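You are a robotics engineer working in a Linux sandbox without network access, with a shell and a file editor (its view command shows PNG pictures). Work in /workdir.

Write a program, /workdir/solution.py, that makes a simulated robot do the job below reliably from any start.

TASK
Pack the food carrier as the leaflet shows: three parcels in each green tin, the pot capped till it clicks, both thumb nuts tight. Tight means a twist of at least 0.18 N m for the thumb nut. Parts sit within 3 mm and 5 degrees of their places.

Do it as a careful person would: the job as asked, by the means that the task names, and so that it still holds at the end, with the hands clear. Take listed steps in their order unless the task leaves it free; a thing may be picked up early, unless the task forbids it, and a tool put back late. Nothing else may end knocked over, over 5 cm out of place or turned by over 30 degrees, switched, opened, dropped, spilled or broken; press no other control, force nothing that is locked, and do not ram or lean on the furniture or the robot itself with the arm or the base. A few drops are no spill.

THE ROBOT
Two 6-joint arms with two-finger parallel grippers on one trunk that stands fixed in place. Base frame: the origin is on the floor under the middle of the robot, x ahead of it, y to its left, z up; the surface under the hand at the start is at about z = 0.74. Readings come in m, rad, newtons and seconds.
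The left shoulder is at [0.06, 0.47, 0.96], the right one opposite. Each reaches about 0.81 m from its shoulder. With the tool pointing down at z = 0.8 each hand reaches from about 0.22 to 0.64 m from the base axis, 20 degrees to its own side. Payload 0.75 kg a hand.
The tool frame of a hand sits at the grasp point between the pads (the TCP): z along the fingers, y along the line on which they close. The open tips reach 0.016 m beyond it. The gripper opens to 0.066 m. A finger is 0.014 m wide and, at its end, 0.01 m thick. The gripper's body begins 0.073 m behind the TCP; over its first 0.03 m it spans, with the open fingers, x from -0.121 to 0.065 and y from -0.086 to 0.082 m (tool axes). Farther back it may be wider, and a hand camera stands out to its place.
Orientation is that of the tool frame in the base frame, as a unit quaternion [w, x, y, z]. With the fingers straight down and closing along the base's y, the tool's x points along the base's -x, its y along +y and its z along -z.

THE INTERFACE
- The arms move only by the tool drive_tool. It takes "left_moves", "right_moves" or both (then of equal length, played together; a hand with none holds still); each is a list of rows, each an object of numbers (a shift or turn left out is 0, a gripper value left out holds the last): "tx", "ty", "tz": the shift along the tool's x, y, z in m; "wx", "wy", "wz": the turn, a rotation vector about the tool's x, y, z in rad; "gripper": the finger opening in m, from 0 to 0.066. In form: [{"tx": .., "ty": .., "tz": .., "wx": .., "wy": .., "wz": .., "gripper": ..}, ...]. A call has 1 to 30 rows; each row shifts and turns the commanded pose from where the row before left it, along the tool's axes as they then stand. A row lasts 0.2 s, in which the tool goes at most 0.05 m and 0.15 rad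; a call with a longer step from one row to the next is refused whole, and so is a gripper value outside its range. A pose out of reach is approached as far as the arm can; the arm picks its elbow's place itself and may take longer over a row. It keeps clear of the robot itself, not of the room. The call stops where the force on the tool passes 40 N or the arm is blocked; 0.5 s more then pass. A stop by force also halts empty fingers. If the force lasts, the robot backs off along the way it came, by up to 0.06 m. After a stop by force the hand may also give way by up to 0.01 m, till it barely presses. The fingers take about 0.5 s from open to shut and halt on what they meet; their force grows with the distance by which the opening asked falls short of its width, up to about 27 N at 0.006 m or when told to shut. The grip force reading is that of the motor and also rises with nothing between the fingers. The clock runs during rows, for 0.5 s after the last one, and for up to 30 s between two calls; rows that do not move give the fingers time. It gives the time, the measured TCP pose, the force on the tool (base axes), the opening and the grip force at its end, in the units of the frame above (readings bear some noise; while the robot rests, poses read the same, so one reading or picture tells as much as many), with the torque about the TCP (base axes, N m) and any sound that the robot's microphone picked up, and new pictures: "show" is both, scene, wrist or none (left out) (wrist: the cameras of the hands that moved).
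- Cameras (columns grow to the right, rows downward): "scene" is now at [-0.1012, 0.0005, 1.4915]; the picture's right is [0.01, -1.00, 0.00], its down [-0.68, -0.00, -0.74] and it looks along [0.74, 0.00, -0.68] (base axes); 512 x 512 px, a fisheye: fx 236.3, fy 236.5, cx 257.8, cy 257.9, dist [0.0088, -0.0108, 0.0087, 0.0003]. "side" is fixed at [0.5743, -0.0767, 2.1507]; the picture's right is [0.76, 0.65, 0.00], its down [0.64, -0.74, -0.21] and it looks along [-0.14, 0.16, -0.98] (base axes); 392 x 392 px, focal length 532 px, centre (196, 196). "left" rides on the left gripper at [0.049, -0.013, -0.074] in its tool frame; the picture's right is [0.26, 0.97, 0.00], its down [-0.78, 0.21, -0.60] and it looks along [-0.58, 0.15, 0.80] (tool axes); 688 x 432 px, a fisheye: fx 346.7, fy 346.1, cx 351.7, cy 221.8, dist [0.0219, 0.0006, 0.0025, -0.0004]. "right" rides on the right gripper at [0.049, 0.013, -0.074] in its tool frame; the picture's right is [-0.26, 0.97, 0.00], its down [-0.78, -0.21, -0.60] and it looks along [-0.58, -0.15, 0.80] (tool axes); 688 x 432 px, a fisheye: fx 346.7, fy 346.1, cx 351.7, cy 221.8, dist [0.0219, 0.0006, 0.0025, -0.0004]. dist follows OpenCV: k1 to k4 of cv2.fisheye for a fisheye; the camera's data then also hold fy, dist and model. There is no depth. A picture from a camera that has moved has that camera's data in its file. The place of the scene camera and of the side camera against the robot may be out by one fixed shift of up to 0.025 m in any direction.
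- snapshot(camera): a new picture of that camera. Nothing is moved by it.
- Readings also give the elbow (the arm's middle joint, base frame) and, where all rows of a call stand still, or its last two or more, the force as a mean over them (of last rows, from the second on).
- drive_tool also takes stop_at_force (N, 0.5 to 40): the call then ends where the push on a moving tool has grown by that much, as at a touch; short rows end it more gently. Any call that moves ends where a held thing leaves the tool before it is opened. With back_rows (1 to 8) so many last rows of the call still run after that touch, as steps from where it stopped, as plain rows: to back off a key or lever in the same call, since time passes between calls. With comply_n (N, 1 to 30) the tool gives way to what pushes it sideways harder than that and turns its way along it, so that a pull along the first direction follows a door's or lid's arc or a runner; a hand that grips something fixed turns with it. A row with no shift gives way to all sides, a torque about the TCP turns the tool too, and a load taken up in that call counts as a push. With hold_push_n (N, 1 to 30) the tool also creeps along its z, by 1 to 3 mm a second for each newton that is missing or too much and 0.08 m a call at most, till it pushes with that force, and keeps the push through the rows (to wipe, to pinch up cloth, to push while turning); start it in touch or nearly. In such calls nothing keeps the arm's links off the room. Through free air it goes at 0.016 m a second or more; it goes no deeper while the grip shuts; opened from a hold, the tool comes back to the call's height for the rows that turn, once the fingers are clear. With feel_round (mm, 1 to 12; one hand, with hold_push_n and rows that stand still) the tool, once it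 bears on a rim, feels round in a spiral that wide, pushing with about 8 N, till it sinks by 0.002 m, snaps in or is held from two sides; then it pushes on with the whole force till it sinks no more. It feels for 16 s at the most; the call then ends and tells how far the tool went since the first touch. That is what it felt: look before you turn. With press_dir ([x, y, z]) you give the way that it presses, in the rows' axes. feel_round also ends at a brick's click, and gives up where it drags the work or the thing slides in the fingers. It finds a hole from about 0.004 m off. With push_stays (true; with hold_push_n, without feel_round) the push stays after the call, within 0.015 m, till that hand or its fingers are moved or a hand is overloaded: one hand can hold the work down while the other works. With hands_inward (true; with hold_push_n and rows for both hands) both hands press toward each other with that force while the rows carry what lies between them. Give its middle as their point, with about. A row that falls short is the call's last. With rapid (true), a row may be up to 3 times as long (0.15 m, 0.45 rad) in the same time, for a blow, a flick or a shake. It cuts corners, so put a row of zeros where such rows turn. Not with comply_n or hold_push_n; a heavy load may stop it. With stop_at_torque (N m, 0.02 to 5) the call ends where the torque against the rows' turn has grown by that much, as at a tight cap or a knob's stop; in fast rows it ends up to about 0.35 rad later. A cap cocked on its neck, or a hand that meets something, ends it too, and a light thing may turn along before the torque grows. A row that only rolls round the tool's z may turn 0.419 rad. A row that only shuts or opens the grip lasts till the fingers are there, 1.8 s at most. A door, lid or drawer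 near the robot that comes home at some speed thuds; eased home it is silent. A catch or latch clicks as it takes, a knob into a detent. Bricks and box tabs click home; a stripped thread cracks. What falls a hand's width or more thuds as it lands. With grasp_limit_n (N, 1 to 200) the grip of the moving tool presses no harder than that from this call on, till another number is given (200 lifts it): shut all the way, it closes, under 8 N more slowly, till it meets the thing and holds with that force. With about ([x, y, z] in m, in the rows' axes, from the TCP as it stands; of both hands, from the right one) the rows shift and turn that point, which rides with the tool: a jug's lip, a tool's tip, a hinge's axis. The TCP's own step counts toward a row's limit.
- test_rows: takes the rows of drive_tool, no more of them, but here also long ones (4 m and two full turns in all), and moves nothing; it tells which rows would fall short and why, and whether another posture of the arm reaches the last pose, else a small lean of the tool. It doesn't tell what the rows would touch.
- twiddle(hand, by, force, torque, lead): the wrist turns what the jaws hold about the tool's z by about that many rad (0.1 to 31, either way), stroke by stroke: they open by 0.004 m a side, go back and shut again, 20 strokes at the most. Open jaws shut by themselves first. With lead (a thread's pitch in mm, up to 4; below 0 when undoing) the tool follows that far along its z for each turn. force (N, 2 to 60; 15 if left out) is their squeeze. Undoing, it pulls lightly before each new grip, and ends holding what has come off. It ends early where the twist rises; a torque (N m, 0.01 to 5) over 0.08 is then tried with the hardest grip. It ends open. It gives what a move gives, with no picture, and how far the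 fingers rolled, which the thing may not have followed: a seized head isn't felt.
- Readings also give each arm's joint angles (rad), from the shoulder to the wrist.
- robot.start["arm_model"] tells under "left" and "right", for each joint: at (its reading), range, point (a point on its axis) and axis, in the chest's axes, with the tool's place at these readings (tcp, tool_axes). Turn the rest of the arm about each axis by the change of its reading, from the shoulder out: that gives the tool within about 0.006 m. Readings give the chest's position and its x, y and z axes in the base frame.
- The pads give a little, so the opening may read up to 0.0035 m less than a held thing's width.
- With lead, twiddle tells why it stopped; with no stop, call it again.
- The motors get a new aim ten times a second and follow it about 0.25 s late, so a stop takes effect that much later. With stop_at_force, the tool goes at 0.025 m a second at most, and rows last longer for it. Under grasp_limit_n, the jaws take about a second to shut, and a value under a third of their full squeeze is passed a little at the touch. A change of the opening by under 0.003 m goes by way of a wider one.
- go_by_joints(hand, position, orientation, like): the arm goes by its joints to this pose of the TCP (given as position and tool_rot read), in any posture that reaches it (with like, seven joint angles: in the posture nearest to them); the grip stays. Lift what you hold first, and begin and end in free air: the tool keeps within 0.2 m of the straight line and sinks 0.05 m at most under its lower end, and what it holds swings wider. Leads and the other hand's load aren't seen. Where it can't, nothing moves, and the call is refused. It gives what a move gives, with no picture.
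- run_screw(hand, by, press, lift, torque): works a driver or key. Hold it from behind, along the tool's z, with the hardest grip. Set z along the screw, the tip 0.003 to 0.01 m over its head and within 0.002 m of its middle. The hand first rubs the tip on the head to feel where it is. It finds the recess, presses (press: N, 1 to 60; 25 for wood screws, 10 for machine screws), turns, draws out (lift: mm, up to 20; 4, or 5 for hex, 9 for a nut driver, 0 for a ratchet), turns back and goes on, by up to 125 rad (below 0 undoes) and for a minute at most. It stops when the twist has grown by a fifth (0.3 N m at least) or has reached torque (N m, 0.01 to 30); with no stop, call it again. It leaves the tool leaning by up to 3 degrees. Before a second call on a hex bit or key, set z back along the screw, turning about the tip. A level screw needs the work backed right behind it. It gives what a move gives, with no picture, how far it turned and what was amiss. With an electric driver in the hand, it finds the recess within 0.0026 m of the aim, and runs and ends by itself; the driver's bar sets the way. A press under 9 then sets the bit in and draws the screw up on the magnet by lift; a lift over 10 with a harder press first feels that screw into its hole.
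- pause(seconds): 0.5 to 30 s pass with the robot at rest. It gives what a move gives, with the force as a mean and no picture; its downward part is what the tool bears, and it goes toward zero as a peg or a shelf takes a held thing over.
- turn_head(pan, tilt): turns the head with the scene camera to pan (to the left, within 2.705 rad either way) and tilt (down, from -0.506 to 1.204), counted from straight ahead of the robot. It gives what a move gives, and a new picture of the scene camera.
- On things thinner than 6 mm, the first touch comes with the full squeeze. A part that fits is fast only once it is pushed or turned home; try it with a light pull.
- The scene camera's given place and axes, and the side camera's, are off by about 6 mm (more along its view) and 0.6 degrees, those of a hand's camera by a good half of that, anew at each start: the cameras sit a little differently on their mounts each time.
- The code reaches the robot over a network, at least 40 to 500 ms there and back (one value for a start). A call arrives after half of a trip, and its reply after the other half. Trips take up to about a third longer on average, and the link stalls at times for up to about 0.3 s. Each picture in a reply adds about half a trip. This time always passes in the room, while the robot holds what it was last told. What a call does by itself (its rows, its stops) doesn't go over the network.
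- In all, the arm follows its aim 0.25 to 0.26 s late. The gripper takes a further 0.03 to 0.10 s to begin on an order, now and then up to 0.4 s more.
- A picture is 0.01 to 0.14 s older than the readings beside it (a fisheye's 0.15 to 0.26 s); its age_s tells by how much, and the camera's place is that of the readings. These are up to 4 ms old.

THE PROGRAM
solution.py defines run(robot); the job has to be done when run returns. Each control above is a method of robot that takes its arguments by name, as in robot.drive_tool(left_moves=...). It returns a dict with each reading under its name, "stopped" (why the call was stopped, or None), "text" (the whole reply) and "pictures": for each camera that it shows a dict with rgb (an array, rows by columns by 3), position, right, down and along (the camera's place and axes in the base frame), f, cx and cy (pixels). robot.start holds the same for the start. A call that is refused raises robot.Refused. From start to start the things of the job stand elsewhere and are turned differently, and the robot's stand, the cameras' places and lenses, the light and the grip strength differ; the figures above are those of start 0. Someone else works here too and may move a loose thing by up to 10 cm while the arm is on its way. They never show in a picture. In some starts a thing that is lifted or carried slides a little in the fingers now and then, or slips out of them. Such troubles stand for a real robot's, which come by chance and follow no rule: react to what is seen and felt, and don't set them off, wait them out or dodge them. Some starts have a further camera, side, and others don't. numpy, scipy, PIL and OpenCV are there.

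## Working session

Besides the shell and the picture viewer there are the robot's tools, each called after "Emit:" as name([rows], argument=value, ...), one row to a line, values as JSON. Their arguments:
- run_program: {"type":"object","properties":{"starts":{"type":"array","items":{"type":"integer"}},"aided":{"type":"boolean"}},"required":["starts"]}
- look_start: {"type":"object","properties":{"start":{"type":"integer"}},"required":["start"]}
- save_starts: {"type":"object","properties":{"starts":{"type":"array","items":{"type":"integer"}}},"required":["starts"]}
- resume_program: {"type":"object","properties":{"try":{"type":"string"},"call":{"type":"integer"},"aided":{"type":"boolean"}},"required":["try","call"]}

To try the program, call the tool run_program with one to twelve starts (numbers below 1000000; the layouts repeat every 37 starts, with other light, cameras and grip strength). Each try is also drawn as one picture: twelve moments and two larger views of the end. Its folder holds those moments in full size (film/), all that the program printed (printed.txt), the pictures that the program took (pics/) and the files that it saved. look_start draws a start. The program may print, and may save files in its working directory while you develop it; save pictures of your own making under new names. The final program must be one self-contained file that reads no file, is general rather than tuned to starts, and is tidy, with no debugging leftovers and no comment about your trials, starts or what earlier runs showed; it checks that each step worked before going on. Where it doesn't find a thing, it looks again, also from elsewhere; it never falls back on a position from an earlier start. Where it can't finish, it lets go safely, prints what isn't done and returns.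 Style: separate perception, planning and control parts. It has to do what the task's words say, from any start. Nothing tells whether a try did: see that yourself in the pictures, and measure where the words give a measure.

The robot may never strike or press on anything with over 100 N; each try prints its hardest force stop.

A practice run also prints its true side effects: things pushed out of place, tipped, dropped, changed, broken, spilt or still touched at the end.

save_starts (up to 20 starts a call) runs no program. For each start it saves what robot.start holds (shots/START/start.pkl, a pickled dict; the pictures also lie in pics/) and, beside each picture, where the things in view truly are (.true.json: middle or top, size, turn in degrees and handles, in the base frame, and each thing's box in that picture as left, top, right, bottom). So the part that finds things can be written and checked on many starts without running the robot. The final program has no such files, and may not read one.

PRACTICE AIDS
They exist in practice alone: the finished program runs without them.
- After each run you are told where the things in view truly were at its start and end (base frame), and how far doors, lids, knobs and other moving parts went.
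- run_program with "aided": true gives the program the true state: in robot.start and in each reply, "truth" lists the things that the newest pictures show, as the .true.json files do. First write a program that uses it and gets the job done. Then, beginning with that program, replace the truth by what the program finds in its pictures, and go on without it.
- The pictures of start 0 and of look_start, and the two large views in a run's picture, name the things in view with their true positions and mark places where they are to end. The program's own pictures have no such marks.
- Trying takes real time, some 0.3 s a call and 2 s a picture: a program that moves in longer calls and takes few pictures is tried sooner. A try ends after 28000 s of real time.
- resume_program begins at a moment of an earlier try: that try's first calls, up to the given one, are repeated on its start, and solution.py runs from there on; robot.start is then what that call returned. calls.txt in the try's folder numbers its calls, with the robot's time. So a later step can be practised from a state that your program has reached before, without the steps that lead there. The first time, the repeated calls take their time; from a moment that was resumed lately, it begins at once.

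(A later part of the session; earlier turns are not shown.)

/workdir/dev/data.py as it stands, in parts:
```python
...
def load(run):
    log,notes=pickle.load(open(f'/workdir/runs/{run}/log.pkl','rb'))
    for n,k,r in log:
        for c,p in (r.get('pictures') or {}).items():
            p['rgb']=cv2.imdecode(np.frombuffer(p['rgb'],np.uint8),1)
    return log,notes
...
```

```bash
cd /workdir; cat src/n_handle.py src/m_arm.py
```

```text
# ======================================================================================
# Control: looking, picking up and putting down
# ======================================================================================

# Poses of the tool for the survey and for waiting: x, y, z, and yaw and pitch in degrees.
SURVEY_VIEWS = {
    'left': [(0.32, 0.15, 1.02, 0, -10), (0.42, 0.05, 0.97, 80, 0), (0.48, 0.30, 0.97, 90, 0), (0.34, 0.45, 1.02, 0, -15),
             (0.46, 0.62, 0.97, -80, 0), (0.46, 0.36, 1.0, -150, 0), (0.32, 0.40, 0.96, -80, 0)],
    'right': [(0.33, -0.30, 1.02, 0, -15), (0.48, -0.25, 0.97, 10, 0), (0.48, -0.25, 0.97, 90, 0), (0.32, -0.22, 0.97, 90, 0),
              (0.32, -0.03, 0.97, 75, 10), (0.32, -0.03, 1.02, 0, -10), (0.44, -0.10, 0.98, -70, 0)],
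}
WAITING = {'left': (0.33, 0.5, 1.03, 0, 0), 'right': (0.3, -0.35, 1.03, 0, 0)}


def tool_at(x, y, z, yaw, pitch):
    return tool_down((x, y, z), yaw * DEG, pitch * DEG)


class Hands:
    """Both arms, of which one works while the other waits, and the thing that it holds."""

    def __init__(self, robot, scene):
        self.arms = {name: Arm(robot, name) for name in ('left', 'right')}
        self.planner = Planner({name: arm.camera for name, arm in self.arms.items()})
        self.scene, self.arm = scene, self.arms['right']
        self.held, self.grip = None, None

    def room(self, without=None, focus=None):
        return Room(self.scene.ground, [thing for thing in self.scene.things if thing is not without], focus)

    def free_spots(self, thing):
        """Where there is room to set a thing down."""
        radius = max(thing.kind.half_size) + 22 * MM * (thing.kind in ROUND_PARTS)
        spots = self.scene.ground.free_spots(self.scene.things, radius + 8 * MM)
        return spots[self.room(thing).gaps(spots[:, None] + UP * 12 * MM + circle(radius, 0, 24)[0]) > 16 * MM]

    def use(self, name):
        if self.arm.name != name:
            self.travel(tool_at(*WAITING[self.arm.name]))
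            self.arm = self.arms[name]

    def check(self):
        if self.held:
            self.held.pose = self.arm.pose @ inverse(self.grip)
        if self.arm.stopped:
            raise Trouble(f'the {self.arm.name} arm {self.arm.stopped}')

    def move(self, goal, **options):
        self.arm.move(goal, **options)
        self.check()

    def lower(self, goal, tolerance=1.5 * MM):
        """Goes slowly down to a pose, and makes up for what the arm falls short of its height."""
        self.move(goal, pace=0.25)
        if tolerance < abs(self.arm.pose[2, 3] - goal[2, 3]) < 6 * MM:
            self.arm.rebase()
            self.move(goal, pace=0.1)
        if self.arm.pose[2, 3] - goal[2, 3] > 3.5 * MM:
            raise Trouble(f'something is in the way of the {self.arm.name} hand')

    def settle(self, goal, tolerance):
        """Brings the tool onto a pose that it is near. Each try comes slowly from above, so that the joints lag alike."""
        for _ in range(5):
            self.arm.rebase()
            error = difference(self.arm.pose, goal)
            if np.hypot(*error[:2]) + 0.03 * np.linalg.norm(error[3:]) < tolerance:
                break
            self.arm.move(raised(goal, 4 * MM), goal, pace=0.1)
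            self.check()
        self.arm.rebase()

    def legs_to(self, goal, opening=0.0, carried=None):
        """A way to a pose that is clear of all that is known; what is carried is given as a thing and its grip."""
        body, (thing, grip) = hand_points(self.arm.name, round(max(self.arm.opening, opening), 3)), carried or (self.held, self.grip)
        if thing:
            body = np.vstack([body, apply(inverse(grip), foot_points(thing.kind))])
        return route(self.planner.reaches[self.arm.name], self.room(thing), body, self.arm.aimed, goal)

    def travel(self, goal, opening=None):
        arm, legs = self.arm, self.legs_to(goal, opening or 0.0)
        if not arm.reaches(*legs):
            raise Trouble(f'the {arm.name} arm cannot go there')
        arm.follow(*legs, opening=opening)
        self.check()
        arm.rebase()

    def look_from(self, view):
        if view is None:
            raise Trouble('there is no place to look from')
        self.travel(view, WIDEST_OPENING)
        return self.arm.look()

    def look_at(self, point, distance, yaw, aside=18 * DEG):
        return self.look_from(self.planner.view(self.arm.name, self.room(), point, distance, yaw, aside))

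    def survey(self):
        survey = Survey([arm.camera for arm in self.arms.values()])
        for name, views in SURVEY_VIEWS.items():
            self.use(name)
            for view in views:
                survey.add(self.look_from(tool_at(*view)))
                for arm in self.arms.values():
                    arm.rebase()
        self.scene.chart(survey)

    def search(self, kind, near):
        """Finds a thing: first round the point where it was last known, then all over the table."""
        names = sorted(self.arms, key=lambda name: flat_distance(self.arms[name].chain.shoulder, near) - 0.15 * (name == self.arm.name))
        spot, outward = np.r_[near[:2], self.scene.level(kind, near)], self.planner.reaches[names[0]].outward(near)
        views = [(names[0], self.planner.view(names[0], self.room(), spot, 0.3, outward + swing * DEG)) for swing in (0, 80, -80)]
        views += [(name, tool_at(*view)) for name in names for view in SURVEY_VIEWS[name]]
        for name, view in views:
            if view is not None:
                self.use(name)
                thing = self.scene.discover(self.look_from(view), kind, near)
                if thing:
                    note_thing('found', thing)  #dev
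                    return thing
        raise Missing(f'no {kind.name} can be found')

    def inspect(self):
        """A picture of the carrier from above, by which its pose is brought up to date."""
        self.use('left')
        for swing, distance in ((0, 0.15), (0, 0.24), (60 * DEG, 0.24)):
            frame = self.scene.frame
            outward = self.planner.reaches['left'].outward(frame.position)
            yaw = outward + wrapped(yaw_of(frame.pose) + np.pi / 2 + swing - outward, np.pi)
            picture = self.look_at(frame.position + UP * S.rod_z, distance, yaw, 17 * DEG)
            if self.scene.follow_carrier(picture):
                note_thing('frame', frame)  #dev
                return picture
        raise Trouble('the carrier is not where it was')

    def pick_up(self, thing, grip):
        arm, way, large = self.arm, HANDLING[thing.kind], thing.kind in ROUND_PARTS
        tool, above = thing.pose @ grip, thing.kind.height - way.tips + 10 * MM
        if large:
            picture = self.look_at(thing.position + UP * thing.kind.level, 0.25, np.arctan2(-tool[0, 1], tool[1, 1]), 20 * DEG)
        else:
            picture = self.look_from(raised(tool, 60 * MM))
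        if not refit(picture, [thing], spread_of(5, 0.3, 0.1, 5)):
            raise Trouble(f'the {thing.kind.name} is not where it was')
        note_thing('seen', thing)  #dev
        if large:
            self.travel(raised(thing.pose @ grip, above), way.opening)
        else:
            self.move(raised(thing.pose @ grip, above), pace=0.6, opening=way.opening)
        if not refit(arm.look(), [thing], spread_of(2, 0.3, 0.1, 0.3 if large else 2), least=0.15):
            raise Trouble(f'the {thing.kind.name} is not where it was')
        note_thing('near', thing)  #dev
        self.settle(raised(thing.pose @ grip, above), 2 * MM)
        self.lower(thing.pose @ grip, min(0.7 * way.tips, 2 * MM))
        arm.grip(0.0, grasp_limit_n=way.force)
        if not way.widths[0] < arm.opening < way.widths[1]:
            raise Trouble(f'the fingers missed the {thing.kind.name}')
        self.held, self.grip = thing, inverse(thing.pose) @ arm.pose
        self.move(raised(thing.pose @ grip, 35 * MM), pace=0.5)
        self.measure_held()

    def measure_held(self):
        """Finds how the thing sits in the fingers. Returns the picture, with what it hides marked."""
        arm, thing = self.arm, self.held
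        picture, thing.pose = arm.look(), arm.pose @ inverse(self.grip)
        pad = apply(arm.pose, (PAD_X, 0, FINGERTIP_Z - 4 * MM))
        if not any(refit(picture, [thing], spread_of(1.0, 2, 4, 4) * slack, pad, reaches=(8, 5, 3, 3), least=0.12, rough=rough)
                   for slack, rough in ((1, (24, 12, 6)), (3, (60, 40, 24, 12, 6)))):
            raise Trouble(f'the {thing.kind.name} has shifted in the fingers')
        self.grip = inverse(thing.pose) @ arm.pose
        note_thing('held', thing)  #dev
        outline = foot_points(thing.kind)
        picture.hide(apply(thing.pose, np.vstack([outline, outline + UP * thing.kind.level])))
        return picture

    def let_go(self, play=12 * MM):
        self.check()
        self.arm.grip(min(self.arm.opening + play, WIDEST_OPENING))
        self.held = None
        self.arm.rebase()
        self.move(raised(self.arm.pose, 45 * MM), pace=0.5)

    def set_down(self, rest):
        thing = self.held
        self.travel(raised(rest @ self.grip, 20 * MM))
        self.measure_held()
        self.move(rest @ self.grip, pace=0.25)
        self.let_go()
        thing.pose = upright(*thing.position[:2], rest[2, 3], yaw_of(thing.pose))

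    def choose(self, thing, transfers):
        """The first of these transfers whose poses the robot says that it reaches."""
        for transfer in transfers:
            self.use(transfer.arm)
            if all(self.arm.reaches(*self.legs_to(placed @ transfer.grip, carried=(thing, transfer.grip))) for placed in (thing.pose, transfer.goal)):
                return transfer
        raise Trouble(f'the {thing.kind.name} is out of reach')

    def fetch(self, thing, placings):
        """Gets a thing into the left hand, by way of the right one if need be. Returns the goal that suits the grip."""
        for _ in range(4):
            transfer = self.choose(thing, self.planner.transfers(thing, placings, self.room(thing, thing.position), self.free_spots(thing)))
            note('plan', thing.kind.name, transfer.arm, 'relay' if transfer.is_relay else 'direct', transfer.cost, 'tilt', tilt_of(transfer.grip) / DEG, 'grip', transfer.grip[:3, 3] * 1e3, 'goal', transfer.goal[:3, 3] * 1e3)  #dev
            self.pick_up(thing, transfer.grip)
            if not transfer.is_relay:
                return transfer.goal
            self.set_down(transfer.goal)
        raise Trouble(f'the {thing.kind.name} could not be brought within reach')

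    def come_free(self):
        """Ends with an empty hand in free air, whatever went wrong. A thing that is still held is set down."""
        arm, thing = self.arm, self.held
        arm.hold_still()
        if thing and arm.opening > HANDLING[thing.kind].widths[0]:
            rest = self.planner.resting_place(arm.name, thing, self.grip, self.room(thing), self.free_spots(thing))
            self.move(raised(arm.pose, 10 * MM), pace=0.3)
            self.set_down(rest)
        else:
            self.held = None
            if arm.opening > 1 * MM and arm.squeeze > 5:
                arm.grip(min(arm.opening + 6 * MM, WIDEST_OPENING))
            self.move(self.planner.reaches[arm.name].drawn_in(raised(arm.pose, 50 * MM)[None])[0], pace=0.5)


# ======================================================================================
# Control: moving an arm
# ======================================================================================

class Trouble(Exception):
    """A step did not go as planned."""


class Missing(Exception):
    """A part is nowhere to be seen."""


class Arm:
    """Moves one arm along true poses of its tool, and keeps what it last reported."""

    ROW_KEYS = ('tx', 'ty', 'tz', 'wx', 'wy', 'wz')
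    ROW_SHIFT, ROW_TURN, MOST_ROWS = 28 * MM, 0.09, 30
    EASING = (0.57, 0.86, 1.0)

    def __init__(self, robot, name):
        start = robot.start
        self.robot, self.name = robot, name
        chest = pose(start['chest position'], Rotation.from_matrix(np.array(start['chest axes']).T).as_matrix())
        self.chain = Chain(start['arm_model'][name], chest)
        self._read(start)
        self.camera = HandCamera(self.chain, start['pictures'][name], self.joints)
        self.aim, self.lead = self.joints, np.zeros(6)

    def _read(self, reply):
        joints = np.array(reply[f'{self.name}_joint angles'])[self.chain.used]
        tool, jacobian = self.chain.forward(joints)
        self.joints = joints + np.linalg.pinv(jacobian[:3]) @ (reply[f'{self.name}_position'] - tool[:3, 3])
        self.opening, self.squeeze = reply[f'{self.name}_grip_width'], reply[f'{self.name}_finger_force']
        self.text = reply.get('text', '')
        self.stopped = reply.get('stopped') or ('fell short' if 'hand out of reach' in self.text else None)
        self.force = np.array(reply[f'{self.name}_force'])  #dev

    @property
    def pose(self):
        return self.chain.true_forward(self.joints)[0]

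    @property
    def aimed(self):
        return self.chain.true_forward(self.aim)[0]

    def rebase(self):
        """From now on, moves are counted from where the tool has got to."""
        self.aim = self.joints

    def _span(self, step):
        """How many rows a step takes at the full pace."""
        return max(np.linalg.norm(step[:3]) / self.ROW_SHIFT, np.linalg.norm(step[3:]) / self.ROW_TURN, 1e-6)

    def _spaced(self, leg, pace):
        """The poses of a leg, one a row, with a gentle start and stop."""
        steps = [difference(b, a) for a, b in zip(leg, leg[1:])]
        way = np.r_[0, np.cumsum([self._span(step) for step in steps])]
        shares = np.linspace(0, 1, int(np.ceil(way[-1] / pace)) + 1)[1:]
        places = np.interp(way[-1] * shares * (0.3 + 0.7 * shares * (3 - 2 * shares)), way, np.arange(len(leg)))
        return [nudged(leg[k], steps[k] * (place - k)) for place in places for k in [min(int(place), len(steps) - 1)]]

    def _command(self, joints, lead):
        """The pose to ask for. Friction makes each joint trail, the shoulder more the farther the arm reaches."""
        reach = flat_distance(self.chain.forward(joints)[0][:3, 3], self.chain.shoulder)
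        return self.chain.forward(joints + lead * np.array([0.1, 0.1 + 1.35 * reach, 0.4, 0.08, 0.2, 0.12]) * DEG)[0]

    def _commands(self, legs, pace):
        """The poses to ask for along these legs, each a list of poses, and the aim and lead that they leave."""
        aim, lead, tool = self.aim, self.lead, self.aimed
        commands = [self._command(aim, lead)]
        for leg in legs:
            for tool in self._spaced([tool, *leg], pace):
                joints = self.chain.solve(tool, aim)
                if joints is None or np.abs(joints - aim).max() > 0.45:
                    raise Trouble(f'the {self.name} arm has no smooth way there')
                aim, lead = joints, np.clip(lead + (joints - aim) / (0.05 * DEG), -1, 1)
                last = commands[-1]
                step = difference(self._command(aim, lead), last)
                count = int(np.ceil(self._span(step) / (1.4 * pace)))
                commands += [nudged(last, step * share) for share in np.linspace(0, 1, count + 1)[1:]]
        step = difference(commands[-1], commands[-2])
        commands[-1:] = [nudged(commands[-2], step * share) for share in self.EASING]
        return commands, aim, lead

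    def _rows(self, commands):
        steps = [inverse(a) @ b for a, b in zip(commands, commands[1:])]
        return [dict(zip(self.ROW_KEYS, map(float, np.r_[step[:3, 3], rotvec_of(step)]))) for step in steps]

    def reaches(self, *legs):
        """Whether the robot says that it can follow these legs."""
        try:
            commands = self._commands(legs, 1.0)[0]
        except Trouble:
            return False
        picks = np.unique(np.rint(np.linspace(0, len(commands) - 1, self.MOST_ROWS + 1)).astype(int))
        reply = self.robot.test_rows(**{f'{self.name}_moves': self._rows([commands[k] for k in picks])})
        note('test', reply['text'][:300] if 'every row is in reach' not in reply['text'] else 'ok')  #dev
        return 'every row is in reach' in reply['text']

    def _drive(self, rows, **options):
        for first in range(0, len(rows), self.MOST_ROWS):
            self._read(self.robot.drive_tool(**{f'{self.name}_moves': rows[first:first + self.MOST_ROWS]}, **options))
            note_move(self)  #dev
            if self.stopped:
                self.rebase()
                break

    def follow(self, *legs, pace=1.0, opening=None, **options):
        commands, self.aim, self.lead = self._commands(legs, pace)
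        rows = self._rows(commands)
        if opening is not None:
            rows[0]['gripper'] = opening
        self._drive(rows + [{}], **options)

    def move(self, *goals, **options):
        self.follow(*([goal] for goal in goals), **options)

    def hold_still(self):
        """Takes new readings at rest, and counts further moves from there."""
        self._drive([{}])
        self.rebase()

    def grip(self, opening, **options):
        self._drive([{'gripper': opening}, {}], **options)

    def look(self):
        rgb = self.robot.snapshot(camera=self.name)['pictures'][self.name]['rgb']
        picture = Picture(self.camera, rgb, self.joints, self.opening)
        note_picture(picture)  #dev
        return picture
```

```bash
cd /workdir; for r in 018_start0; do echo == $r; awk '/checkpoint nut over/{f=1} f' runs/$r/notes.txt | cut -c1-600 | grep -v "test ok" | head -64; done; for r in 018_start4 018_start13 018_start19; do echo == $r; grep -E "heard|^[0-9]+ -?[0-9]+ -?[0-9.]+ \[" runs/$r/notes.txt | cut -c1-200; done
```

```text
== 018_start0
314 == checkpoint nut over t 560.90 cpu 66.39
315   l p [301.4 206.1 898.3] e [0.4 0.1 0.2 0.  0.  0.2] F [ 1.1 -1.1  4.2] w 25.20 
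316   l p [301.6 206.1 896.6] e [ 0.7  0.1  0.5 -0.  -0.   0.2] F [ 0.7 -1.3  4.6] w 25.20 
317   l p [301.  206.4 894.4] e [0.  0.4 0.3 0.  0.  0.2] F [ 0.6 -0.5  4.5] w 25.20 
318   l p [300.7 205.8 891.4] e [-0.2 -0.2 -0.7 -0.   0.   0.1] F [2.1 0.  5.4] w 25.20 
319   l p [300.8 205.8 891.3] e [-0.1 -0.2  1.2 -0.  -0.   0.1] F [-0.5  0.8 10. ] w 25.20 
320   fit thumb nut [ 0.1 -0.  -0.1  0.1 -0.6 -0.7] support 0.85 0.94
320 held thumb nut [301.1 205.9 872.5] yaw 49.6 tilt 0.7 err [-2.   3.9  0.5] yaw -81.4 truetilt 0
320 == checkpoint nut on t  cpu 66.64
321   l p [301.6 204.4 882.6] e [  0.7  -1.6  -7.5   0.1  -0.3 -25.2] F [ 2.  -1.3  1. ] w 66.00  fingers rolled: 6.283 strokes: 6
321 ['fingers rolled: 6.283', 'strokes: 6']
322 nut [{'name': 'thumb nut', 'centre': [0.303, 0.2, 0.879], 'size': [0.026, 0.025, 0.016], 'yaw': 129.0, 'tilt': 0, 'foot_top_z': [0.871, 0.887]}, {'name': 'thumb nut', 'centre': [0.442, -0.092, 0.748], 'size': [0.026, 0.025, 0.016], 'yaw': -108.0, 'tilt': 0, 'foot_top_z': [0.74, 0.756]}]
323   l p [302.5 202.4 883.4] e [   1.6   -3.6   -6.7   -0.    -0.5 -109.5] F [-3.5  2.6 -0.5] w 25.30 the arm has no room for the strokes fingers rolled: 1.1 strokes: 4
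323 ['fingers rolled: 1.1', 'strokes: 4', 'stopped: the arm has no room for the strokes']
324 nut [{'name': 'thumb nut', 'centre': [0.303, 0.2, 0.879], 'size': [0.026, 0.025, 0.016], 'yaw': 67.0, 'tilt': 0, 'foot_top_z': [0.871, 0.887]}, {'name': 'thumb nut', 'centre': [0.442, -0.092, 0.748], 'size': [0.026, 0.025, 0.016], 'yaw': -108.0, 'tilt': 0, 'foot_top_z': [0.74, 0.756]}]
325   l p [302.5 202.4 883.4] e [   1.6   -3.6   -6.7   -0.    -0.5 -109.5] F [-2.8  2.7  0.9] w 25.30 
326   l p [302.5 202.4 883.4] e [ 0.   0.  -0.   0.   0.  -0.3] F [-1.5  2.8 -0.6] w 36.60 
327   l p [303.7 202.  931.8] e [ 1.2 -0.5  3.5 -0.2 -0.2  0. ] F [ 0.9 -1.  -6.8] w 36.60 
329   l p [316.  288.2 951. ] e [ 10.5  -0.9  -1.1  -1.3  -2.8 -54.7] F [ 9.7 -7.   0. ] w 66.00 
330   l p [305.3 289.3 956. ] e [-0.2  0.2  3.9 -0.9 -0.3  0. ] F [ 1.9 -0.1  3.9] w 66.00 
331   fit lid [-2.9 -1.6  0.   0.  -0.   1.6] support 0.69 0.98
331 frame frame [291.  283.2 739.6] yaw 96.8 tilt 0.0 err [-3.   4.3 -0.4] yaw 0.8 truetilt 0
331 == checkpoint step 14 t  cpu 67.65
333   l p [ 269.1  303.9 1093.3] e [ 0.3 -1.  -1.   0.2  0.2 -0.2] F [ 7.7 -5.9  5.2] w 66.00 
334   fit thumb nut [-1.9  7.5 -0.1 -0.  -0.  -0.1] support 0.63 0.63
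334 found thumb nut [328.3 155.  739.9] yaw 1.7 tilt 0.0 
336 plan thumb nut left relay 8.50 tilt 30.00 grip [ 6.9  0.  18.1] goal [384. 216. 740.]
338   l p [337.1 156.1 817.6] e [ 2.   0.9 -0.4  0.4 -0.  -0.2] F [ 2.4 -0.6  4.6] w 66.00 
339   fit thumb nut [0. 0. 0. 0. 0. 0.] support 0.00 0.00
339 TROUBLE the thumb nut is not where it was
340   l p [336.9 156.1 817.4] e [-0.2  0.  -0.2  0.   0.  -0. ] F [ 1.2 -0.3  2.5] w 66.00 
341   l p [336.6 155.6 865.6] e [-0.4 -0.5 -1.9  0.1  0.2  0.5] F [ 1.4 -1.1 -7.2] w 66.00 
343   l p [321.6 166.1 961.2] e [-1.6  0.3 -1.6 -0.1 -0.4  0.4] F [ 1.2 -0.2  4.7] w 66.00 
344   fit thumb nut [-0.2  0.4 -0.1 -0.  -0.   1.5] support 0.97 0.97
344 found thumb nut [441.3 -88.  739.9] yaw -13.2 tilt 0.0 err [-0.7  4.  -0.1] yaw -85.2 truetilt 0
346   l p [ 330.3  500.2 1028.3] e [ 0.3  0.2 -1.7 -1.   0.3 -0. ] F [1.1 0.  4.2] w 66.00 
348 plan thumb nut right relay 4.54 tilt 5.00 grip [-0.  -0.  22.2] goal [300. -12. 744.]
350   r p [442.  -90.3 820. ] e [ 0.8 -2.2 -2.1 -0.8  0.2 -0. ] F [1.2 1.3 3.7] w 66.00 
351   fit thumb nut [-0.8 -0.7 -0.   0.  -0.   0.4] support 0.82 0.82
351 seen thumb nut [440.5 -88.8 739.9] yaw -12.8 tilt 0.0 err [-1.5  3.2 -0.1] yaw -84.8 truetilt 0
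352   r p [440.4 -88.2 782.2] e [-0.1  0.7 -0.   0.1  0.   0.1] F [1.1 1.7 4.7] w 42.00 
353   fit thumb nut [-0.   0.  -0.   0.  -0.   0.1] support 0.92 0.92
353 near thumb nut [440.5 -88.8 739.9] yaw -12.7 tilt 0.0 err [-1.5  3.2 -0.1] yaw -84.7 truetilt 0
354   r p [440.4 -88.  762.4] e [-0.1  0.7  0.2  0.2 -0.   0.1] F [2.8 2.6 4.4] w 42.00 
355   r p [440.3 -88.6 761.1] e [-0.2  0.1 -1.1  0.1  0.   0. ] F [-3.5 -3.2  5.8] w 24.10 
356   r p [439.8 -89.1 795.4] e [-0.7 -0.3 -1.8 -0.1 -0.1  0.1] F [ 3.   3.2 -8.5] w 24.10 
357   fit thumb nut [ 0.6  0.5  0.1 -0.5 -0.6 -0.1] support 0.73 0.81
357 held thumb nut [440.7 -88.9 774.3] yaw -12.7 tilt 1.0 err [-1.4  4.2 -0.7] yaw -79.7 truetilt 0
359   r p [300.3 -13.1 783.3] e [ 0.3 -0.2 -1.7 -0.1 -0.3  0.2] F [0.  0.8 3.7] w 24.10 
360   fit thumb nut [ 0.  -0.2  0.1 -0.6 -0.  -0.3] support 0.60 0.80
360 held thumb nut [300.4 -12.5 762.4] yaw 46.7 tilt 0.8 err [-0.6  2.6  0.4] yaw -80.3 truetilt 1
361   r p [300.3 -13.4 765.2] e [ 0.3 -0.6  0.3 -0.4 -0.2 -0.3] F [-0.6  0.3  2.9] w 24.10 
362   r p [300.1 -13.8 765.1] e [ 0.1 -1.   0.2 -0.5 -0.1 -0.3] F [-3.4 -5.6  0.8] w 36.50 
363   r p [301.2 -13.2 809.6] e [ 1.1  0.7 -0.5  0.4  0.2  0.2] F [ 0.1 -0.5 -6.6] w 36.50 
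365   r p [ 300.5 -352.4 1027.4] e [ 0.5 -2.4 -2.6  1.4 -0.  -0.4] F [ 0.3 -0.2  5.8] w 36.50 
367 plan thumb nut left direct 1.54 tilt 0.00 grip [-0.7 -0.7 22. ] goal [281.6 361.8 877.4]
369   l p [301.   -8.9 817.7] e [ 0.6  4.9 -8.3  1.4 -0.2 -0. ] F [ 1.7 -2.3  4.4] w 66.00 
370   fit thumb nut [-0.2  0.7  0.  -0.  -0.   0. ] support 0.88 0.88
370 seen thumb nut [300.1 -12.1 744. ] yaw 46.6 tilt 0.0 err [-0.9  3.9  0. ] yaw -80.4 truetilt 0
371   l p [299.7 -11.6 780.6] e [-0.5  1.5 -5.4  0.5  0.2 -0.2] F [-6.1 12.5  3.3] w 41.70 
372   fit thumb nut [ 0.1  0.1  0.1  0.  -0.   0.2] support 0.98 0.98
372 near thumb nut [300.2 -12.  744.1] yaw 46.8 tilt 0.0 err [-0.8  4.   0.1] yaw -80.2 truetilt 0
373   l p [300.2 -12.8 768.7] e [-0.   0.1  2.6  0.3  0.1  0.2] F [-3.6  7.   4.1] w 41.70 
374   l p [301.2 -15.3 767.6] e [ 1.  -2.3  1.6 -0.5 -0.2 -0. ] F [ 1.6 -2.9  4.1] w 41.70 
== 018_start4
240 4 4.61 []
241 1 2.41 []
242 -2 2.09 []
243 -4 1.78 []
244   l p [394.9 203.9 870.7] e [ 0.8 -1.2  6.9 -0.4 -0.5 -0.1] F [ 1.9 -0.8 14.9] w 0.00  heard: snap
244 -6 0.88 ['heard: snap']
245 -8 0.67 []
246 -10 0.66 []
== 018_start13
242 4 2.60 []
243 1 1.59 []
244   l p [331.3 260.1 870.4] e [ 1.3 -0.9  2.5 -0.2 -0.2 -0. ] F [-1.9  0.7 14.4] w 0.60  heard: snap
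244 -2 0.48 ['heard: snap']
245 -4 0.38 []
246 -6 0.18 []
247 -8 -0.02 []
248 -10 -0.23 []
== 018_start19
270 4 3.92 []
271 1 2.00 []
272 -2 0.78 []
273   l p [260.7 228.3 870.1] e [ 1.3 -1.   3.9 -0.5 -0.3 -0.3] F [-1.2  0.7 18.5] w 0.00  heard: snap
273 -4 -0.14 ['heard: snap']
274 -6 -0.25 []
275 -8 -0.17 []
276 -10 -0.28 []
```

```bash
cd /workdir; cat src/b_dims.py src/g_track.py src/l_plan.py
```

```text
# ======================================================================================
# The parts. Each has its origin in the middle of its foot and its x along its length.
# ======================================================================================

TABLE_Z = 0.74


@dataclass
class Size:
    bead_r: float = 65.07 * MM
    bead_z: float = 35.58 * MM
    bead_t: float = 1.49 * MM
    lid_bead_r: float = 65.41 * MM
    lid_bead_z: float = 3.10 * MM
    lid_bead_t: float = 0.93 * MM
    rod_x: float = 79.04 * MM
    ear_r: float = 9.44 * MM
    hole_r: float = 4.57 * MM
    ear_z: float = 29.32 * MM
    lid_ear_z: float = 2.78 * MM
    rib_y: float = 17.36 * MM
    rib_half: float = 1.83 * MM
    rib_z: float = 10.12 * MM
    plate_r: float = 69.64 * MM
    plate_z: float = 5.39 * MM
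    tab_x: float = 91.65 * MM
    tab_y: float = 11.63 * MM
    rod_z: float = 137.80 * MM
    tip_r: float = 1.96 * MM
    lid_top_z: float = 12.00 * MM
    nut_r: float = 13.03 * MM
    nut_z: float = 14.26 * MM
    nut_foot: float = 3.50 * MM
    bore_r: float = 3.71 * MM
    cap_r: float = 27.33 * MM
    cap_z: float = 8.01 * MM
    cap_foot: float = -0.51 * MM
    pot_r: float = 24.49 * MM
    pot_z: float = 24.44 * MM
    mouth_r: float = 22.69 * MM
    handle_r: float = 5.73 * MM
    handle_z: float = 34.54 * MM
    parcel_x: float = 32.16 * MM
    parcel_y: float = 14.54 * MM
    parcel_z: float = 14.79 * MM
    parcel_slope: float = 5.62 * MM
    parcel_round: float = 3.78 * MM


S = Size()
TRAY_HALF_SIZE, TRAY_FLOOR_Z, TRAY_RIM_Z = np.array([100 * MM, 92.5 * MM]), TABLE_Z + 4 * MM, TABLE_Z + 10 * MM
LEAFLET_HALF_WIDTH, LEAFLET_HEIGHT, LEAFLET_LEAN = 0.21, 0.265, 30 * DEG
PLATFORM_FRONT_X, PLATFORM_TOP_Z = 0.162, 0.85
WIDEST_OPENING = 66 * MM
FIRST_TIER_Z, TIER_HEIGHT, TIN_FLOOR_Z, LANE_PITCH = 7 * MM, 38 * MM, 4.5 * MM, 35 * MM


# ======================================================================================
# Perception: following the parts
# ======================================================================================

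NEEDED = {FRAME: 1, GREEN_TIN: 2, SAUCE_TIN: 1, LID: 1, PARCEL: 6, POT: 1, CAP: 1, NUT: 2}


def spread_of(shift, lift, tilt, yaw):
    """How far a thing may be from where it is expected: shifts in mm, turns in degrees."""
    return np.array([shift * MM, shift * MM, lift * MM, tilt * DEG, tilt * DEG, yaw * DEG])


def refit(picture, things, spread, pivot=None, shown=None, reaches=(12, 6, 3, 3), least=0.4, rough=()):
    """Fits things that move as one to a picture of the shown ones. If the first of those doesn't fit, nothing changes."""
    shown = shown or things
    group = Group(things, shown[0].position if pivot is None else pivot, spread)
    if rough:
        fit([Sighting(picture, shown[0], ('rim', 'rim outside'), group)], [group], rough)
    sightings = [Sighting(picture, thing, ('tip',) if thing.kind is FRAME and k else None, group) for k, thing in enumerate(shown)]
    fit(sightings, [group], reaches)
    of_all, of_visible = sightings[0].support(within=max(2.5, picture.size_of(1.2 * MM, shown[0].position)))
    note_fit(*sightings)  #dev
    note('  fit', shown[0].kind.name, md(group.error()), 'support', of_all, of_visible)  #dev
    if of_all > least and of_visible > 0.5:
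        return True
    group.move(difference(group.expected, group.pose))
    return False


class Scene:
    """What is known of the table: the ground, the loose parts, and the carrier, which is the frame with all that is packed."""

    def __init__(self):
        self.ground, self.loose, self.carrier = None, [], []

    @property
    def things(self):
        return self.loose + self.carrier

    @property
    def frame(self):
        return self.carrier[0]

    @property
    def tiers(self):
        return [thing for thing in self.carrier if thing.kind in ROUND_PARTS]

    @property
    def next_tier_height(self):
        return FIRST_TIER_Z + TIER_HEIGHT * (len(self.tiers) - 1)

    def chart(self, survey):
        things = survey.settle()
        self.ground = Ground(survey.pictures)
        note('found', [(t.kind.name, t.votes) for t in things])  #dev
        for kind, count in NEEDED.items():
            self.loose += [thing for thing in things if thing.kind is kind and not self.ground.behind_leaflet(thing.position)][:count]
        for thing in self.loose:
            if thing.kind not in ROUND_PARTS:
                thing.pose = at_height(thing.pose, self.ground.level(thing.position))

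    def pack(self, thing):
        self.loose.remove(thing)
        self.carrier.append(thing)

    def level(self, kind, point):
        """The height at which a thing of this kind would lie at this spot."""
        if kind in ROUND_PARTS:
            on_rods = self.carrier and flat_distance(point, self.frame.position) < 20 * MM
            return TABLE_Z + (self.next_tier_height if on_rods else 0)
        floors = [thing.position[2] + (S.lid_top_z if thing.kind is LID else TIN_FLOOR_Z) for thing in self.things
                  if thing.kind in ROUND_PARTS and flat_distance(point, thing.position) < S.bead_r]
        return max([float(self.ground.level(point)), *floors])

    def discover(self, picture, kind, near):
        """Adds the unknown thing of this kind that the picture shows nearest to a point, and returns it or None."""
        found = []
        for foot in {TABLE_Z, self.level(kind, near)}:
            for sighting in detect(picture, [kind], ROUGHLY_ON_TABLE, foot):
                spot = picture.on_plane(sighting.middle, sighting.thing.position[2] + kind.level)
                level = self.level(kind, spot)
                spot = picture.on_plane(sighting.middle, level + kind.level)
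                thing = Thing(kind, upright(*spot[:2], level, yaw_of(sighting.thing.pose)))
                known = any(other.kind is kind and np.linalg.norm(other.position - thing.position) < 15 * MM for other in self.things)
                if not known and not self.ground.behind_leaflet(spot):
                    found.append(thing)
        for thing in sorted(found, key=lambda thing: flat_distance(thing.position, near)):
            if kind.yaw_marks:
                find_yaw(thing, [picture])
            if refit(picture, [thing], spread_of(3, 0.5, 0.2, 5), reaches=(6, 3, 3)):
                self.loose.append(thing)
                return thing
        return None

    def follow_carrier(self, picture):
        """Whether the picture shows the carrier from above. Its pose is brought up to date."""
        covers = [thing for thing in self.loose if thing.kind in ROUND_PARTS and flat_distance(thing.position, self.frame.position) < 20 * MM]
        things, tiers = self.carrier + covers, self.tiers + covers
        top, shown = tiers[-1], tiers[-1:] + tiers[:-1][:1]
        if refit(picture, things, spread_of(3, 0.1, 0.02, 2), shown=shown):
            return True
        for sighting in detect(picture, [top.kind], foot=top.position[2]):
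            if flat_distance(sighting.thing.position, top.position) < 0.12:
                find_yaw(sighting.thing, [picture])
                turned = wrapped(yaw_of(sighting.thing.pose) - yaw_of(top.pose), np.pi)
                Group(things, top.position, None).move(np.r_[(sighting.thing.position - top.position)[:2], 0, 0, 0, turned])
                return refit(picture, things, spread_of(3, 0.1, 0.02, 2), shown=shown)
        return False

    def follow_rods(self, picture):
        """Corrects the carrier's pose by the tips of its rods alone."""
        group = Group(self.carrier, self.frame.position, spread_of(1, 0.1, 0.01, 0.7))
        sighting = Sighting(picture, self.frame, ('tip',), group)
        fit([sighting], [group], (4, 3, 3))
        note_fit(sighting)  #dev
        note('  rods', md(group.error()), sighting.support('tip'))  #dev


# ======================================================================================
# Planning: grips, views and relays
# ======================================================================================

ANY_YAW = tuple(np.arange(0, 360, 15) * DEG)
BOTH_WAYS = (0.0, np.pi)
FINGERTIP_Z, PAD_X = 16 * MM, 3.5 * MM


@dataclass(frozen=True)
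class Handling:
    """How a kind of part is gripped. A hold is (x, y, yaw, cost); the turns are those that leave the part the same."""
    holds: tuple
    turns: tuple
    tips: float
    opening: float
    widths: tuple
    force: float
    easy_pitch: float = 30 * DEG
    rolls: tuple = (0.0,)
    pad_x: float = PAD_X


def wall_holds(angles):
    """On a tin's wall at these angles from the ear behind the hand, with the tool's y toward the tin's middle."""
    return tuple((*heading(ear + angle * DEG)[:2] * 64.5 * MM, ear + (angle + 90) * DEG, ((angle - 90) / 45) ** 2)
                 for angle in angles for ear in BOTH_WAYS)


def middle_holds(yaws, offsets=(0.0,)):
    return tuple((x, 0.0, yaw, (x / (14 * MM)) ** 2) for yaw in yaws for x in offsets)


TIN_HANDLING = Handling(wall_holds(range(35, 120, 10)), BOTH_WAYS, 13 * MM, 28 * MM, (1.5 * MM, 7 * MM), 200, 15 * DEG)
HANDLING = {
    GREEN_TIN: TIN_HANDLING,
    SAUCE_TIN: TIN_HANDLING,
    LID: Handling(middle_holds(BOTH_WAYS), BOTH_WAYS, 29 * MM, 34 * MM, (4 * MM, 18 * MM), 200, 25 * DEG, tuple(np.arange(-30, 31, 10) * DEG)),
    PARCEL: Handling(middle_holds(BOTH_WAYS, np.arange(-15, 16, 5) * MM), BOTH_WAYS, 6 * MM, 42 * MM, (20 * MM, 33 * MM), 15, 30 * DEG, (-12 * DEG, 0.0, 12 * DEG)),
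    POT: Handling(middle_holds(ANY_YAW), ANY_YAW, 11 * MM, 64 * MM, (38 * MM, 51 * MM), 15, 20 * DEG),
    CAP: Handling(middle_holds(ANY_YAW), ANY_YAW, 1.2 * MM, 66 * MM, (49 * MM, 58 * MM), 200, 15 * DEG),
    NUT: Handling(middle_holds(ANY_YAW), ANY_YAW, 6 * MM, 42 * MM, (20 * MM, 28 * MM), 20, pad_x=1 * MM),
}


@functools.cache
def grips_of(kind):
    """The tool's poses on a part, in the part's axes, and the cost of each."""
    way, grips, costs = HANDLING[kind], [], []
    tips = np.array(list(itertools.product((-2 * MM, 9 * MM), (-way.opening / 2, way.opening / 2), [FINGERTIP_Z])))
    for (x, y, yaw, cost), pitch, roll in itertools.product(way.holds, np.arange(-35, 51, 5) * DEG, way.rolls):
        tool = pose(rotation=turn(heading(yaw) * roll)) @ tool_down((0, 0, 0), yaw, pitch)
        pad, heights = apply(tool, (way.pad_x, 0, FINGERTIP_Z - 4 * MM)), apply(tool, tips)[:, 2]
        grips.append(shifted(tool, (x - pad[0], y - pad[1], max(way.tips - heights.mean(), min(way.tips, 2.5 * MM) - heights.min()))))
        costs.append(cost + (pitch / way.easy_pitch) ** 2 + (roll / (15 * DEG)) ** 2 + 2 * abs(roll) * (kind is PARCEL) / (12 * DEG))
    return np.array(grips), np.array(costs)


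@dataclass
class Transfer:
    """Which arm takes a thing with which grip, and where the thing is to go."""
    cost: float
    arm: str
    grip: np.ndarray
    goal: np.ndarray
    is_relay: bool = False


class Planner:
    """Chooses grips, spots to pass things on, and camera poses."""

    RELAY_COST = 3.0

    def __init__(self, cameras):
        self.cameras = cameras
        self.reaches = {name: Reach(camera.chain) for name, camera in cameras.items()}

    def hidden_ear(self, grips):
        """For each grip on a tin, by how many pixels the ear behind the hand lies outside the left camera's picture."""
        camera = self.cameras['left']
        ears = np.array([apply(inverse(grip @ camera.mount.pose), (np.sign(grip[0, 0]) * S.rod_x, 0, S.ear_z)) for grip in grips])
        pixels = camera.lens.pixels(ears)
        return np.maximum(20 - pixels, pixels + 20 - camera.lens.size).max(1).clip(0)

    def strain(self, name, tools):
        """The strain at these poses and a little above them."""
        reach = self.reaches[name]
        return np.maximum(reach.strain(tools), reach.strain(tools + pose(UP * 60 * MM) - np.eye(4)))

    def with_crowding(self, name, tools, costs, room, opening, most=150):
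        """Adds a cost for coming near obstacles to the cheapest poses, and rules out all others."""
        total, order = np.full(len(tools), np.inf), np.argsort(costs)
        order = order[np.isfinite(costs[order])]
        for first in range(0, min(len(order), 1800), most):
            chosen = order[first:first + most]
            if costs[chosen[0]] > total.min() + 2:
                break
            gaps = room.gaps(points_of(self.reaches[name], tools[chosen], hand_points(name, opening)))
            total[chosen] = costs[chosen] + np.where(gaps > 0, 8 * np.exp(-gaps / (4 * MM)), 20 - gaps / MM)
        return total

    def placings(self, kind, goals, room, opening, steepest):
        """For each grip of the left hand, the cost of the best way to put a part at one of these goals, and that goal."""
        grips, costs = grips_of(kind)
        tools = goals[:, None] @ grips
        if kind in TINS:
            costs = costs + (self.hidden_ear(grips) / (60 if kind is GREEN_TIN else 4)) ** 2
        costs = np.where(np.arccos(-grips[:, 2, 2].clip(-1, 1)) < steepest, costs, np.inf) + self.strain('left', tools)
        best = np.argsort(costs, 0)[:3]
        picks = np.arange(len(grips))
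        totals = self.with_crowding('left', tools[best, picks].reshape(-1, 4, 4), costs[best, picks].ravel(), room, opening, 600).reshape(best.shape)
        return totals.min(0), goals[best[totals.argmin(0), picks]]

    def transfers(self, thing, placings, room, spots):
        """Ways to bring a thing to its goal or nearer to it, the best first."""
        way, (grips, costs), (placing_costs, goals) = HANDLING[thing.kind], grips_of(thing.kind), placings
        tools = thing.pose @ grips
        direct = self.with_crowding('left', tools, self.strain('left', tools) + placing_costs, room, way.opening)
        found = [Transfer(direct[k], 'left', grips[k], goals[k]) for k in np.argsort(direct)[:12]]
        if direct.min() > self.RELAY_COST + placing_costs.min():
            rests, onward = self.rests(thing, spots, placing_costs)
            for name in self.reaches:
                picks = self.with_crowding(name, tools, self.strain(name, tools) + costs, room, way.opening)
                chosen = np.argsort(picks)[:80]
                pairs = (rests[:, None] @ grips[chosen]).reshape(-1, 4, 4)
                totals = self.strain(name, pairs) + (onward[:, None] + picks[chosen] + self.RELAY_COST).ravel()
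                totals = self.with_crowding(name, pairs, totals, room, way.opening, 300)
                found += [Transfer(totals[k], name, grips[chosen[k % len(chosen)]], rests[k // len(chosen)], True) for k in np.argsort(totals)[:240:24]]
        return sorted((transfer for transfer in found if np.isfinite(transfer.cost)), key=lambda transfer: transfer.cost)

    def rests(self, thing, spots, placing_costs):
        """Poses in which a thing could wait for the left hand, and what it would cost from each."""
        left = self.reaches['left'].shoulder
        spots = spots[flat_distance(spots, left) < flat_distance(thing.position, left) + 20 * MM]
        spots = spots[np.argsort(flat_distance(spots, thing.position) + 8 * np.maximum(flat_distance(spots, left) - 0.52, 0))]
        spots = np.vstack([spots[:60:3], spots[np.argsort(flat_distance(spots, thing.position) + flat_distance(spots, self.reaches['right'].shoulder)
                                                          + 2.5 * flat_distance(spots, left).clip(0.52))][:120:4]])
        rests = np.array([upright(*spot, yaw_of(thing.pose) + yaw) for spot in spots for yaw in np.arange(0, 360, 30) * DEG]).reshape(-1, 4, 4)
        usable = np.argsort(placing_costs)[:60]
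        onward = (self.strain('left', rests[:, None] @ grips_of(thing.kind)[0][usable]) + placing_costs[usable]).min(1)
        return rests, np.minimum(onward, placing_costs.min() + 8 + 60 * (flat_distance(rests[:, :3, 3], left) - 0.5).clip(0))

    def resting_place(self, name, thing, grip, room, spots):
        """Where a held thing can be set down, or None."""
        spots = spots[np.argsort(flat_distance(spots, thing.position))][:300:3]
        rests = np.array([upright(*spot, yaw) for spot in spots for yaw in ANY_YAW[::2]]).reshape(-1, 4, 4)
        costs = self.strain(name, rests @ grip) + flat_distance(rests[:, :3, 3], thing.position) / 0.1
        costs = self.with_crowding(name, rests @ grip, costs, room, HANDLING[thing.kind].opening)
        return rests[costs.argmin()] if np.isfinite(costs).any() else None

    def view(self, name, room, point, distance, yaw, aside=18 * DEG):
        """The pose from which a hand's camera sees a point best, from this distance and about along this yaw."""
        sight = self.cameras[name].mount.pose[:3, 3] * (1, 0.5, 1) + distance * np.array([-np.sin(aside), 0, np.cos(aside)])
        angles = np.array(list(itertools.product(np.arange(-180, 180, 15), np.arange(-15, 51, 5)))) * DEG
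        tools = np.array([tool_down(point, yaw + swing, pitch) @ pose(-sight) for swing, pitch in angles])
        costs = self.reaches[name].strain(tools) + (angles[:, 0] / (50 * DEG)) ** 2 + (angles[:, 1] / (20 * DEG) + 0.5) ** 2
        gaps = room.gaps(points_of(self.reaches[name], tools, hand_points(name, WIDEST_OPENING)))
        costs += np.where(gaps > 15 * MM, 0, np.inf)
        return tools[costs.argmin()] if np.isfinite(costs.min()) else None
```

```bash
cd /workdir; for r in 018_start0 018_start4 018_start13 018_start19; do echo == $r; grep -E "fingers rolled|^[0-9]+ nut |checkpoint nut|TROUBLE" runs/$r/notes.txt | grep -v "^[0-9]* \['" | sed -e "s/'size': [^]]*], //g" -e "s/'name': 'thumb nut', //g" | cut -c1-330; done; python3 - <<'E'
import pickle
log=pickle.load(open('/workdir/runs/018_start0/log.pkl','rb'))
print(type(log), len(log))
for e in log:
    if e[0]=='twiddle':
        print(e[1]); print(e[2]['text']); print([k for k in e[2]])
E
```

```text
== 018_start0
151 TROUBLE something is in the way of the right hand
314 == checkpoint nut over t 560.90 cpu 66.39
320 == checkpoint nut on t  cpu 66.64
321   l p [301.6 204.4 882.6] e [  0.7  -1.6  -7.5   0.1  -0.3 -25.2] F [ 2.  -1.3  1. ] w 66.00  fingers rolled: 6.283 strokes: 6
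322 nut [{'centre': [0.303, 0.2, 0.879], 'yaw': 129.0, 'tilt': 0, 'foot_top_z': [0.871, 0.887]}, {'centre': [0.442, -0.092, 0.748], 'yaw': -108.0, 'tilt': 0, 'foot_top_z': [0.74, 0.756]}]
323   l p [302.5 202.4 883.4] e [   1.6   -3.6   -6.7   -0.    -0.5 -109.5] F [-3.5  2.6 -0.5] w 25.30 the arm has no room for the strokes fingers rolled: 1.1 strokes: 4
324 nut [{'centre': [0.303, 0.2, 0.879], 'yaw': 67.0, 'tilt': 0, 'foot_top_z': [0.871, 0.887]}, {'centre': [0.442, -0.092, 0.748], 'yaw': -108.0, 'tilt': 0, 'foot_top_z': [0.74, 0.756]}]
339 TROUBLE the thumb nut is not where it was
384 == checkpoint nut over t 782.10 cpu 75.89
390 == checkpoint nut on t  cpu 76.06
391   l p [281.2 362.6 885.9] e [  -3.3    2.7   -8.1    2.1    2.  -158.2] F [-1.5  5.2  3.3] w 64.90  fingers rolled: 4.887 strokes: 4
392 nut [{'centre': [0.303, 0.2, 0.879], 'yaw': 68.0, 'tilt': 0, 'foot_top_z': [0.871, 0.887]}, {'centre': [0.285, 0.357, 0.88], 'yaw': 94.0, 'tilt': 0, 'foot_top_z': [0.871, 0.888]}]
393   l p [283.2 357.8 916.8] e [  -1.3   -2.2   22.8    2.3    2.4 -135.8] F [-2.7  0.7 -1.5] w 66.50 the force on the tool changed by as much as was asked; the commanded pose is now the measured one fingers rolled: 3.508 strokes: 4
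394 nut [{'centre': [0.301, 0.202, 0.879], 'yaw': 63.0, 'tilt': 0, 'foot_top_z': [0.871, 0.887]}, {'centre': [0.295, 0.36, 0.878], 'yaw': -141.0, 'tilt': 0, 'foot_top_z': [0.87, 0.886]}]
== 018_start4
326 == checkpoint nut over t 565.50 cpu 61.44
332 == checkpoint nut on t  cpu 61.64
333   l p [371.2 118.8 884.3] e [ -9.4  -9.1  -7.9   2.6  -0.8 -72.3] F [ 2.7 -5.8  2.3] w 65.70  fingers rolled: 2.653 strokes: 3
334 nut [{'centre': [0.379, 0.124, 0.879], 'yaw': -163.0, 'tilt': 0, 'foot_top_z': [0.871, 0.887]}, {'centre': [0.447, -0.338, 0.748], 'yaw': 70.0, 'tilt': 0, 'foot_top_z': [0.74, 0.756]}]
335   l p [355.5 121.3 886.2] e [-25.1  -6.6  -6.    1.3  -0.9 -33.2] F [ 5.1 -5.9  1. ] w 65.80  fingers rolled: 4.59 strokes: 7
336 nut [{'centre': [0.366, 0.12, 0.879], 'yaw': -89.0, 'tilt': 0, 'foot_top_z': [0.871, 0.887]}, {'centre': [0.447, -0.338, 0.748], 'yaw': 70.0, 'tilt': 0, 'foot_top_z': [0.74, 0.756]}]
337   l p [360.2 119.6 889.4] e [-20.4  -8.4  -2.8   2.4  -1.4 -93.2] F [ 1.7 -1.7  0.2] w 0.00 the grip shut on nothing fingers rolled: 0.908 strokes: 3
338 nut [{'centre': [0.34, 0.119, 0.879], 'yaw': -118.0, 'tilt': 0, 'foot_top_z': [0.871, 0.887]}, {'centre': [0.447, -0.338, 0.748], 'yaw': 70.0, 'tilt': 0, 'foot_top_z': [0.74, 0.756]}]
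383 == checkpoint nut over t 861.90 cpu 67.24
389 == checkpoint nut on t  cpu 67.40
390   l p [396.  267.3 891.4] e [  -3.9    4.    -1.6    2.6    1.8 -155.2] F [-3.3  2.5  0.5] w 25.00 the arm has no room for the strokes fingers rolled: 2.321 strokes: 5
391 nut [{'centre': [0.337, 0.121, 0.879], 'yaw': -119.0, 'tilt': 0, 'foot_top_z': [0.871, 0.887]}, {'centre': [0.404, 0.265, 0.88], 'yaw': 16.0, 'tilt': 0, 'foot_top_z': [0.872, 0.888]}]
395 TROUBLE the left arm cannot go there
397 TROUBLE the left arm fell short
== 018_start13
329 == checkpoint nut over t 567.70 cpu 65.37
335 == checkpoint nut on t  cpu 65.55
336   l p [330.2 178.9 892.3] e [  -4.3   -3.9    2.6    4.4    4.  -155.5] F [ 0.4 -1.2  1.2] w 65.70  fingers rolled: 5.428 strokes: 4
337 nut [{'centre': [0.535, -0.063, 0.748], 'yaw': 129.0, 'tilt': 0, 'foot_top_z': [0.74, 0.756]}, {'centre': [0.328, 0.182, 0.879], 'yaw': -86.0, 'tilt': 0, 'foot_top_z': [0.871, 0.887]}]
338   l p [330.  179.7 891.6] e [  -4.5   -3.1    1.9    3.     3.3 -134.2] F [-0.6 -0.1  0.4] w 25.40 the arm has no room for the strokes fingers rolled: 1.065 strokes: 3
339 nut [{'centre': [0.535, -0.063, 0.748], 'yaw': 129.0, 'tilt': 0, 'foot_top_z': [0.74, 0.756]}, {'centre': [0.328, 0.181, 0.879], 'yaw': -146.0, 'tilt': 0, 'foot_top_z': [0.871, 0.887]}]
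388 == checkpoint nut over t 758.60 cpu 70.84
394 == checkpoint nut on t  cpu 71.07
395   l p [322.  336.8 913. ] e [ 4.3 -1.7 21.5 -0.8  0.3 40.1] F [-0.4  0.2 -1.7] w 65.80 the force on the tool changed by as much as was asked; the commanded pose is now the measured one fingers rolled: 2.443 strokes: 2
396 nut [{'centre': [0.316, 0.339, 0.879], 'yaw': 74.0, 'tilt': 0, 'foot_top_z': [0.871, 0.887]}, {'centre': [0.328, 0.182, 0.879], 'yaw': -146.0, 'tilt': 0, 'foot_top_z': [0.871, 0.887]}]
== 018_start19
 93 TROUBLE the left arm stopped in row 1 (left hand): the held thing left the tool; the commanded pose is now the measured one
106 TROUBLE the green tin is not where it was
351 == checkpoint nut over t 663.70 cpu 69.05
357 == checkpoint nut on t  cpu 69.22
358   l p [255.4 150.8 890. ] e [ -1.7   0.7  -1.1   2.6  -0.9 123.9] F [-1.4  3.6 -0.2] w 25.10 the arm has no room for the strokes fingers rolled: 3.718 strokes: 5
359 nut [{'centre': [0.486, -0.274, 0.748], 'yaw': -143.0, 'tilt': 0, 'foot_top_z': [0.74, 0.756]}, {'centre': [0.258, 0.152, 0.879], 'yaw': 43.0, 'tilt': 0, 'foot_top_z': [0.871, 0.887]}]
378 TROUBLE the right arm stopped in row 7 (right hand): the held thing left the tool; the commanded pose is now the measured one
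425 == checkpoint nut over t 837.30 cpu 76.40
431 == checkpoint nut on t  cpu 76.56
432   l p [261.5 320.4 902.8] e [   9.8    9.3   14.4   37.6  -26.5 -119.4] F [-0.9  1.8  2.4] w 0.10 the grip shut on nothing fingers rolled: 5.777 strokes: 5
433 nut [{'centre': [0.267, 0.31, 0.879], 'yaw': 150.0, 'tilt': 0, 'foot_top_z': [0.871, 0.887]}, {'centre': [0.255, 0.152, 0.879], 'yaw': 39.0, 'tilt': 0, 'foot_top_z': [0.871, 0.887]}]
<class 'dict'> 4
```

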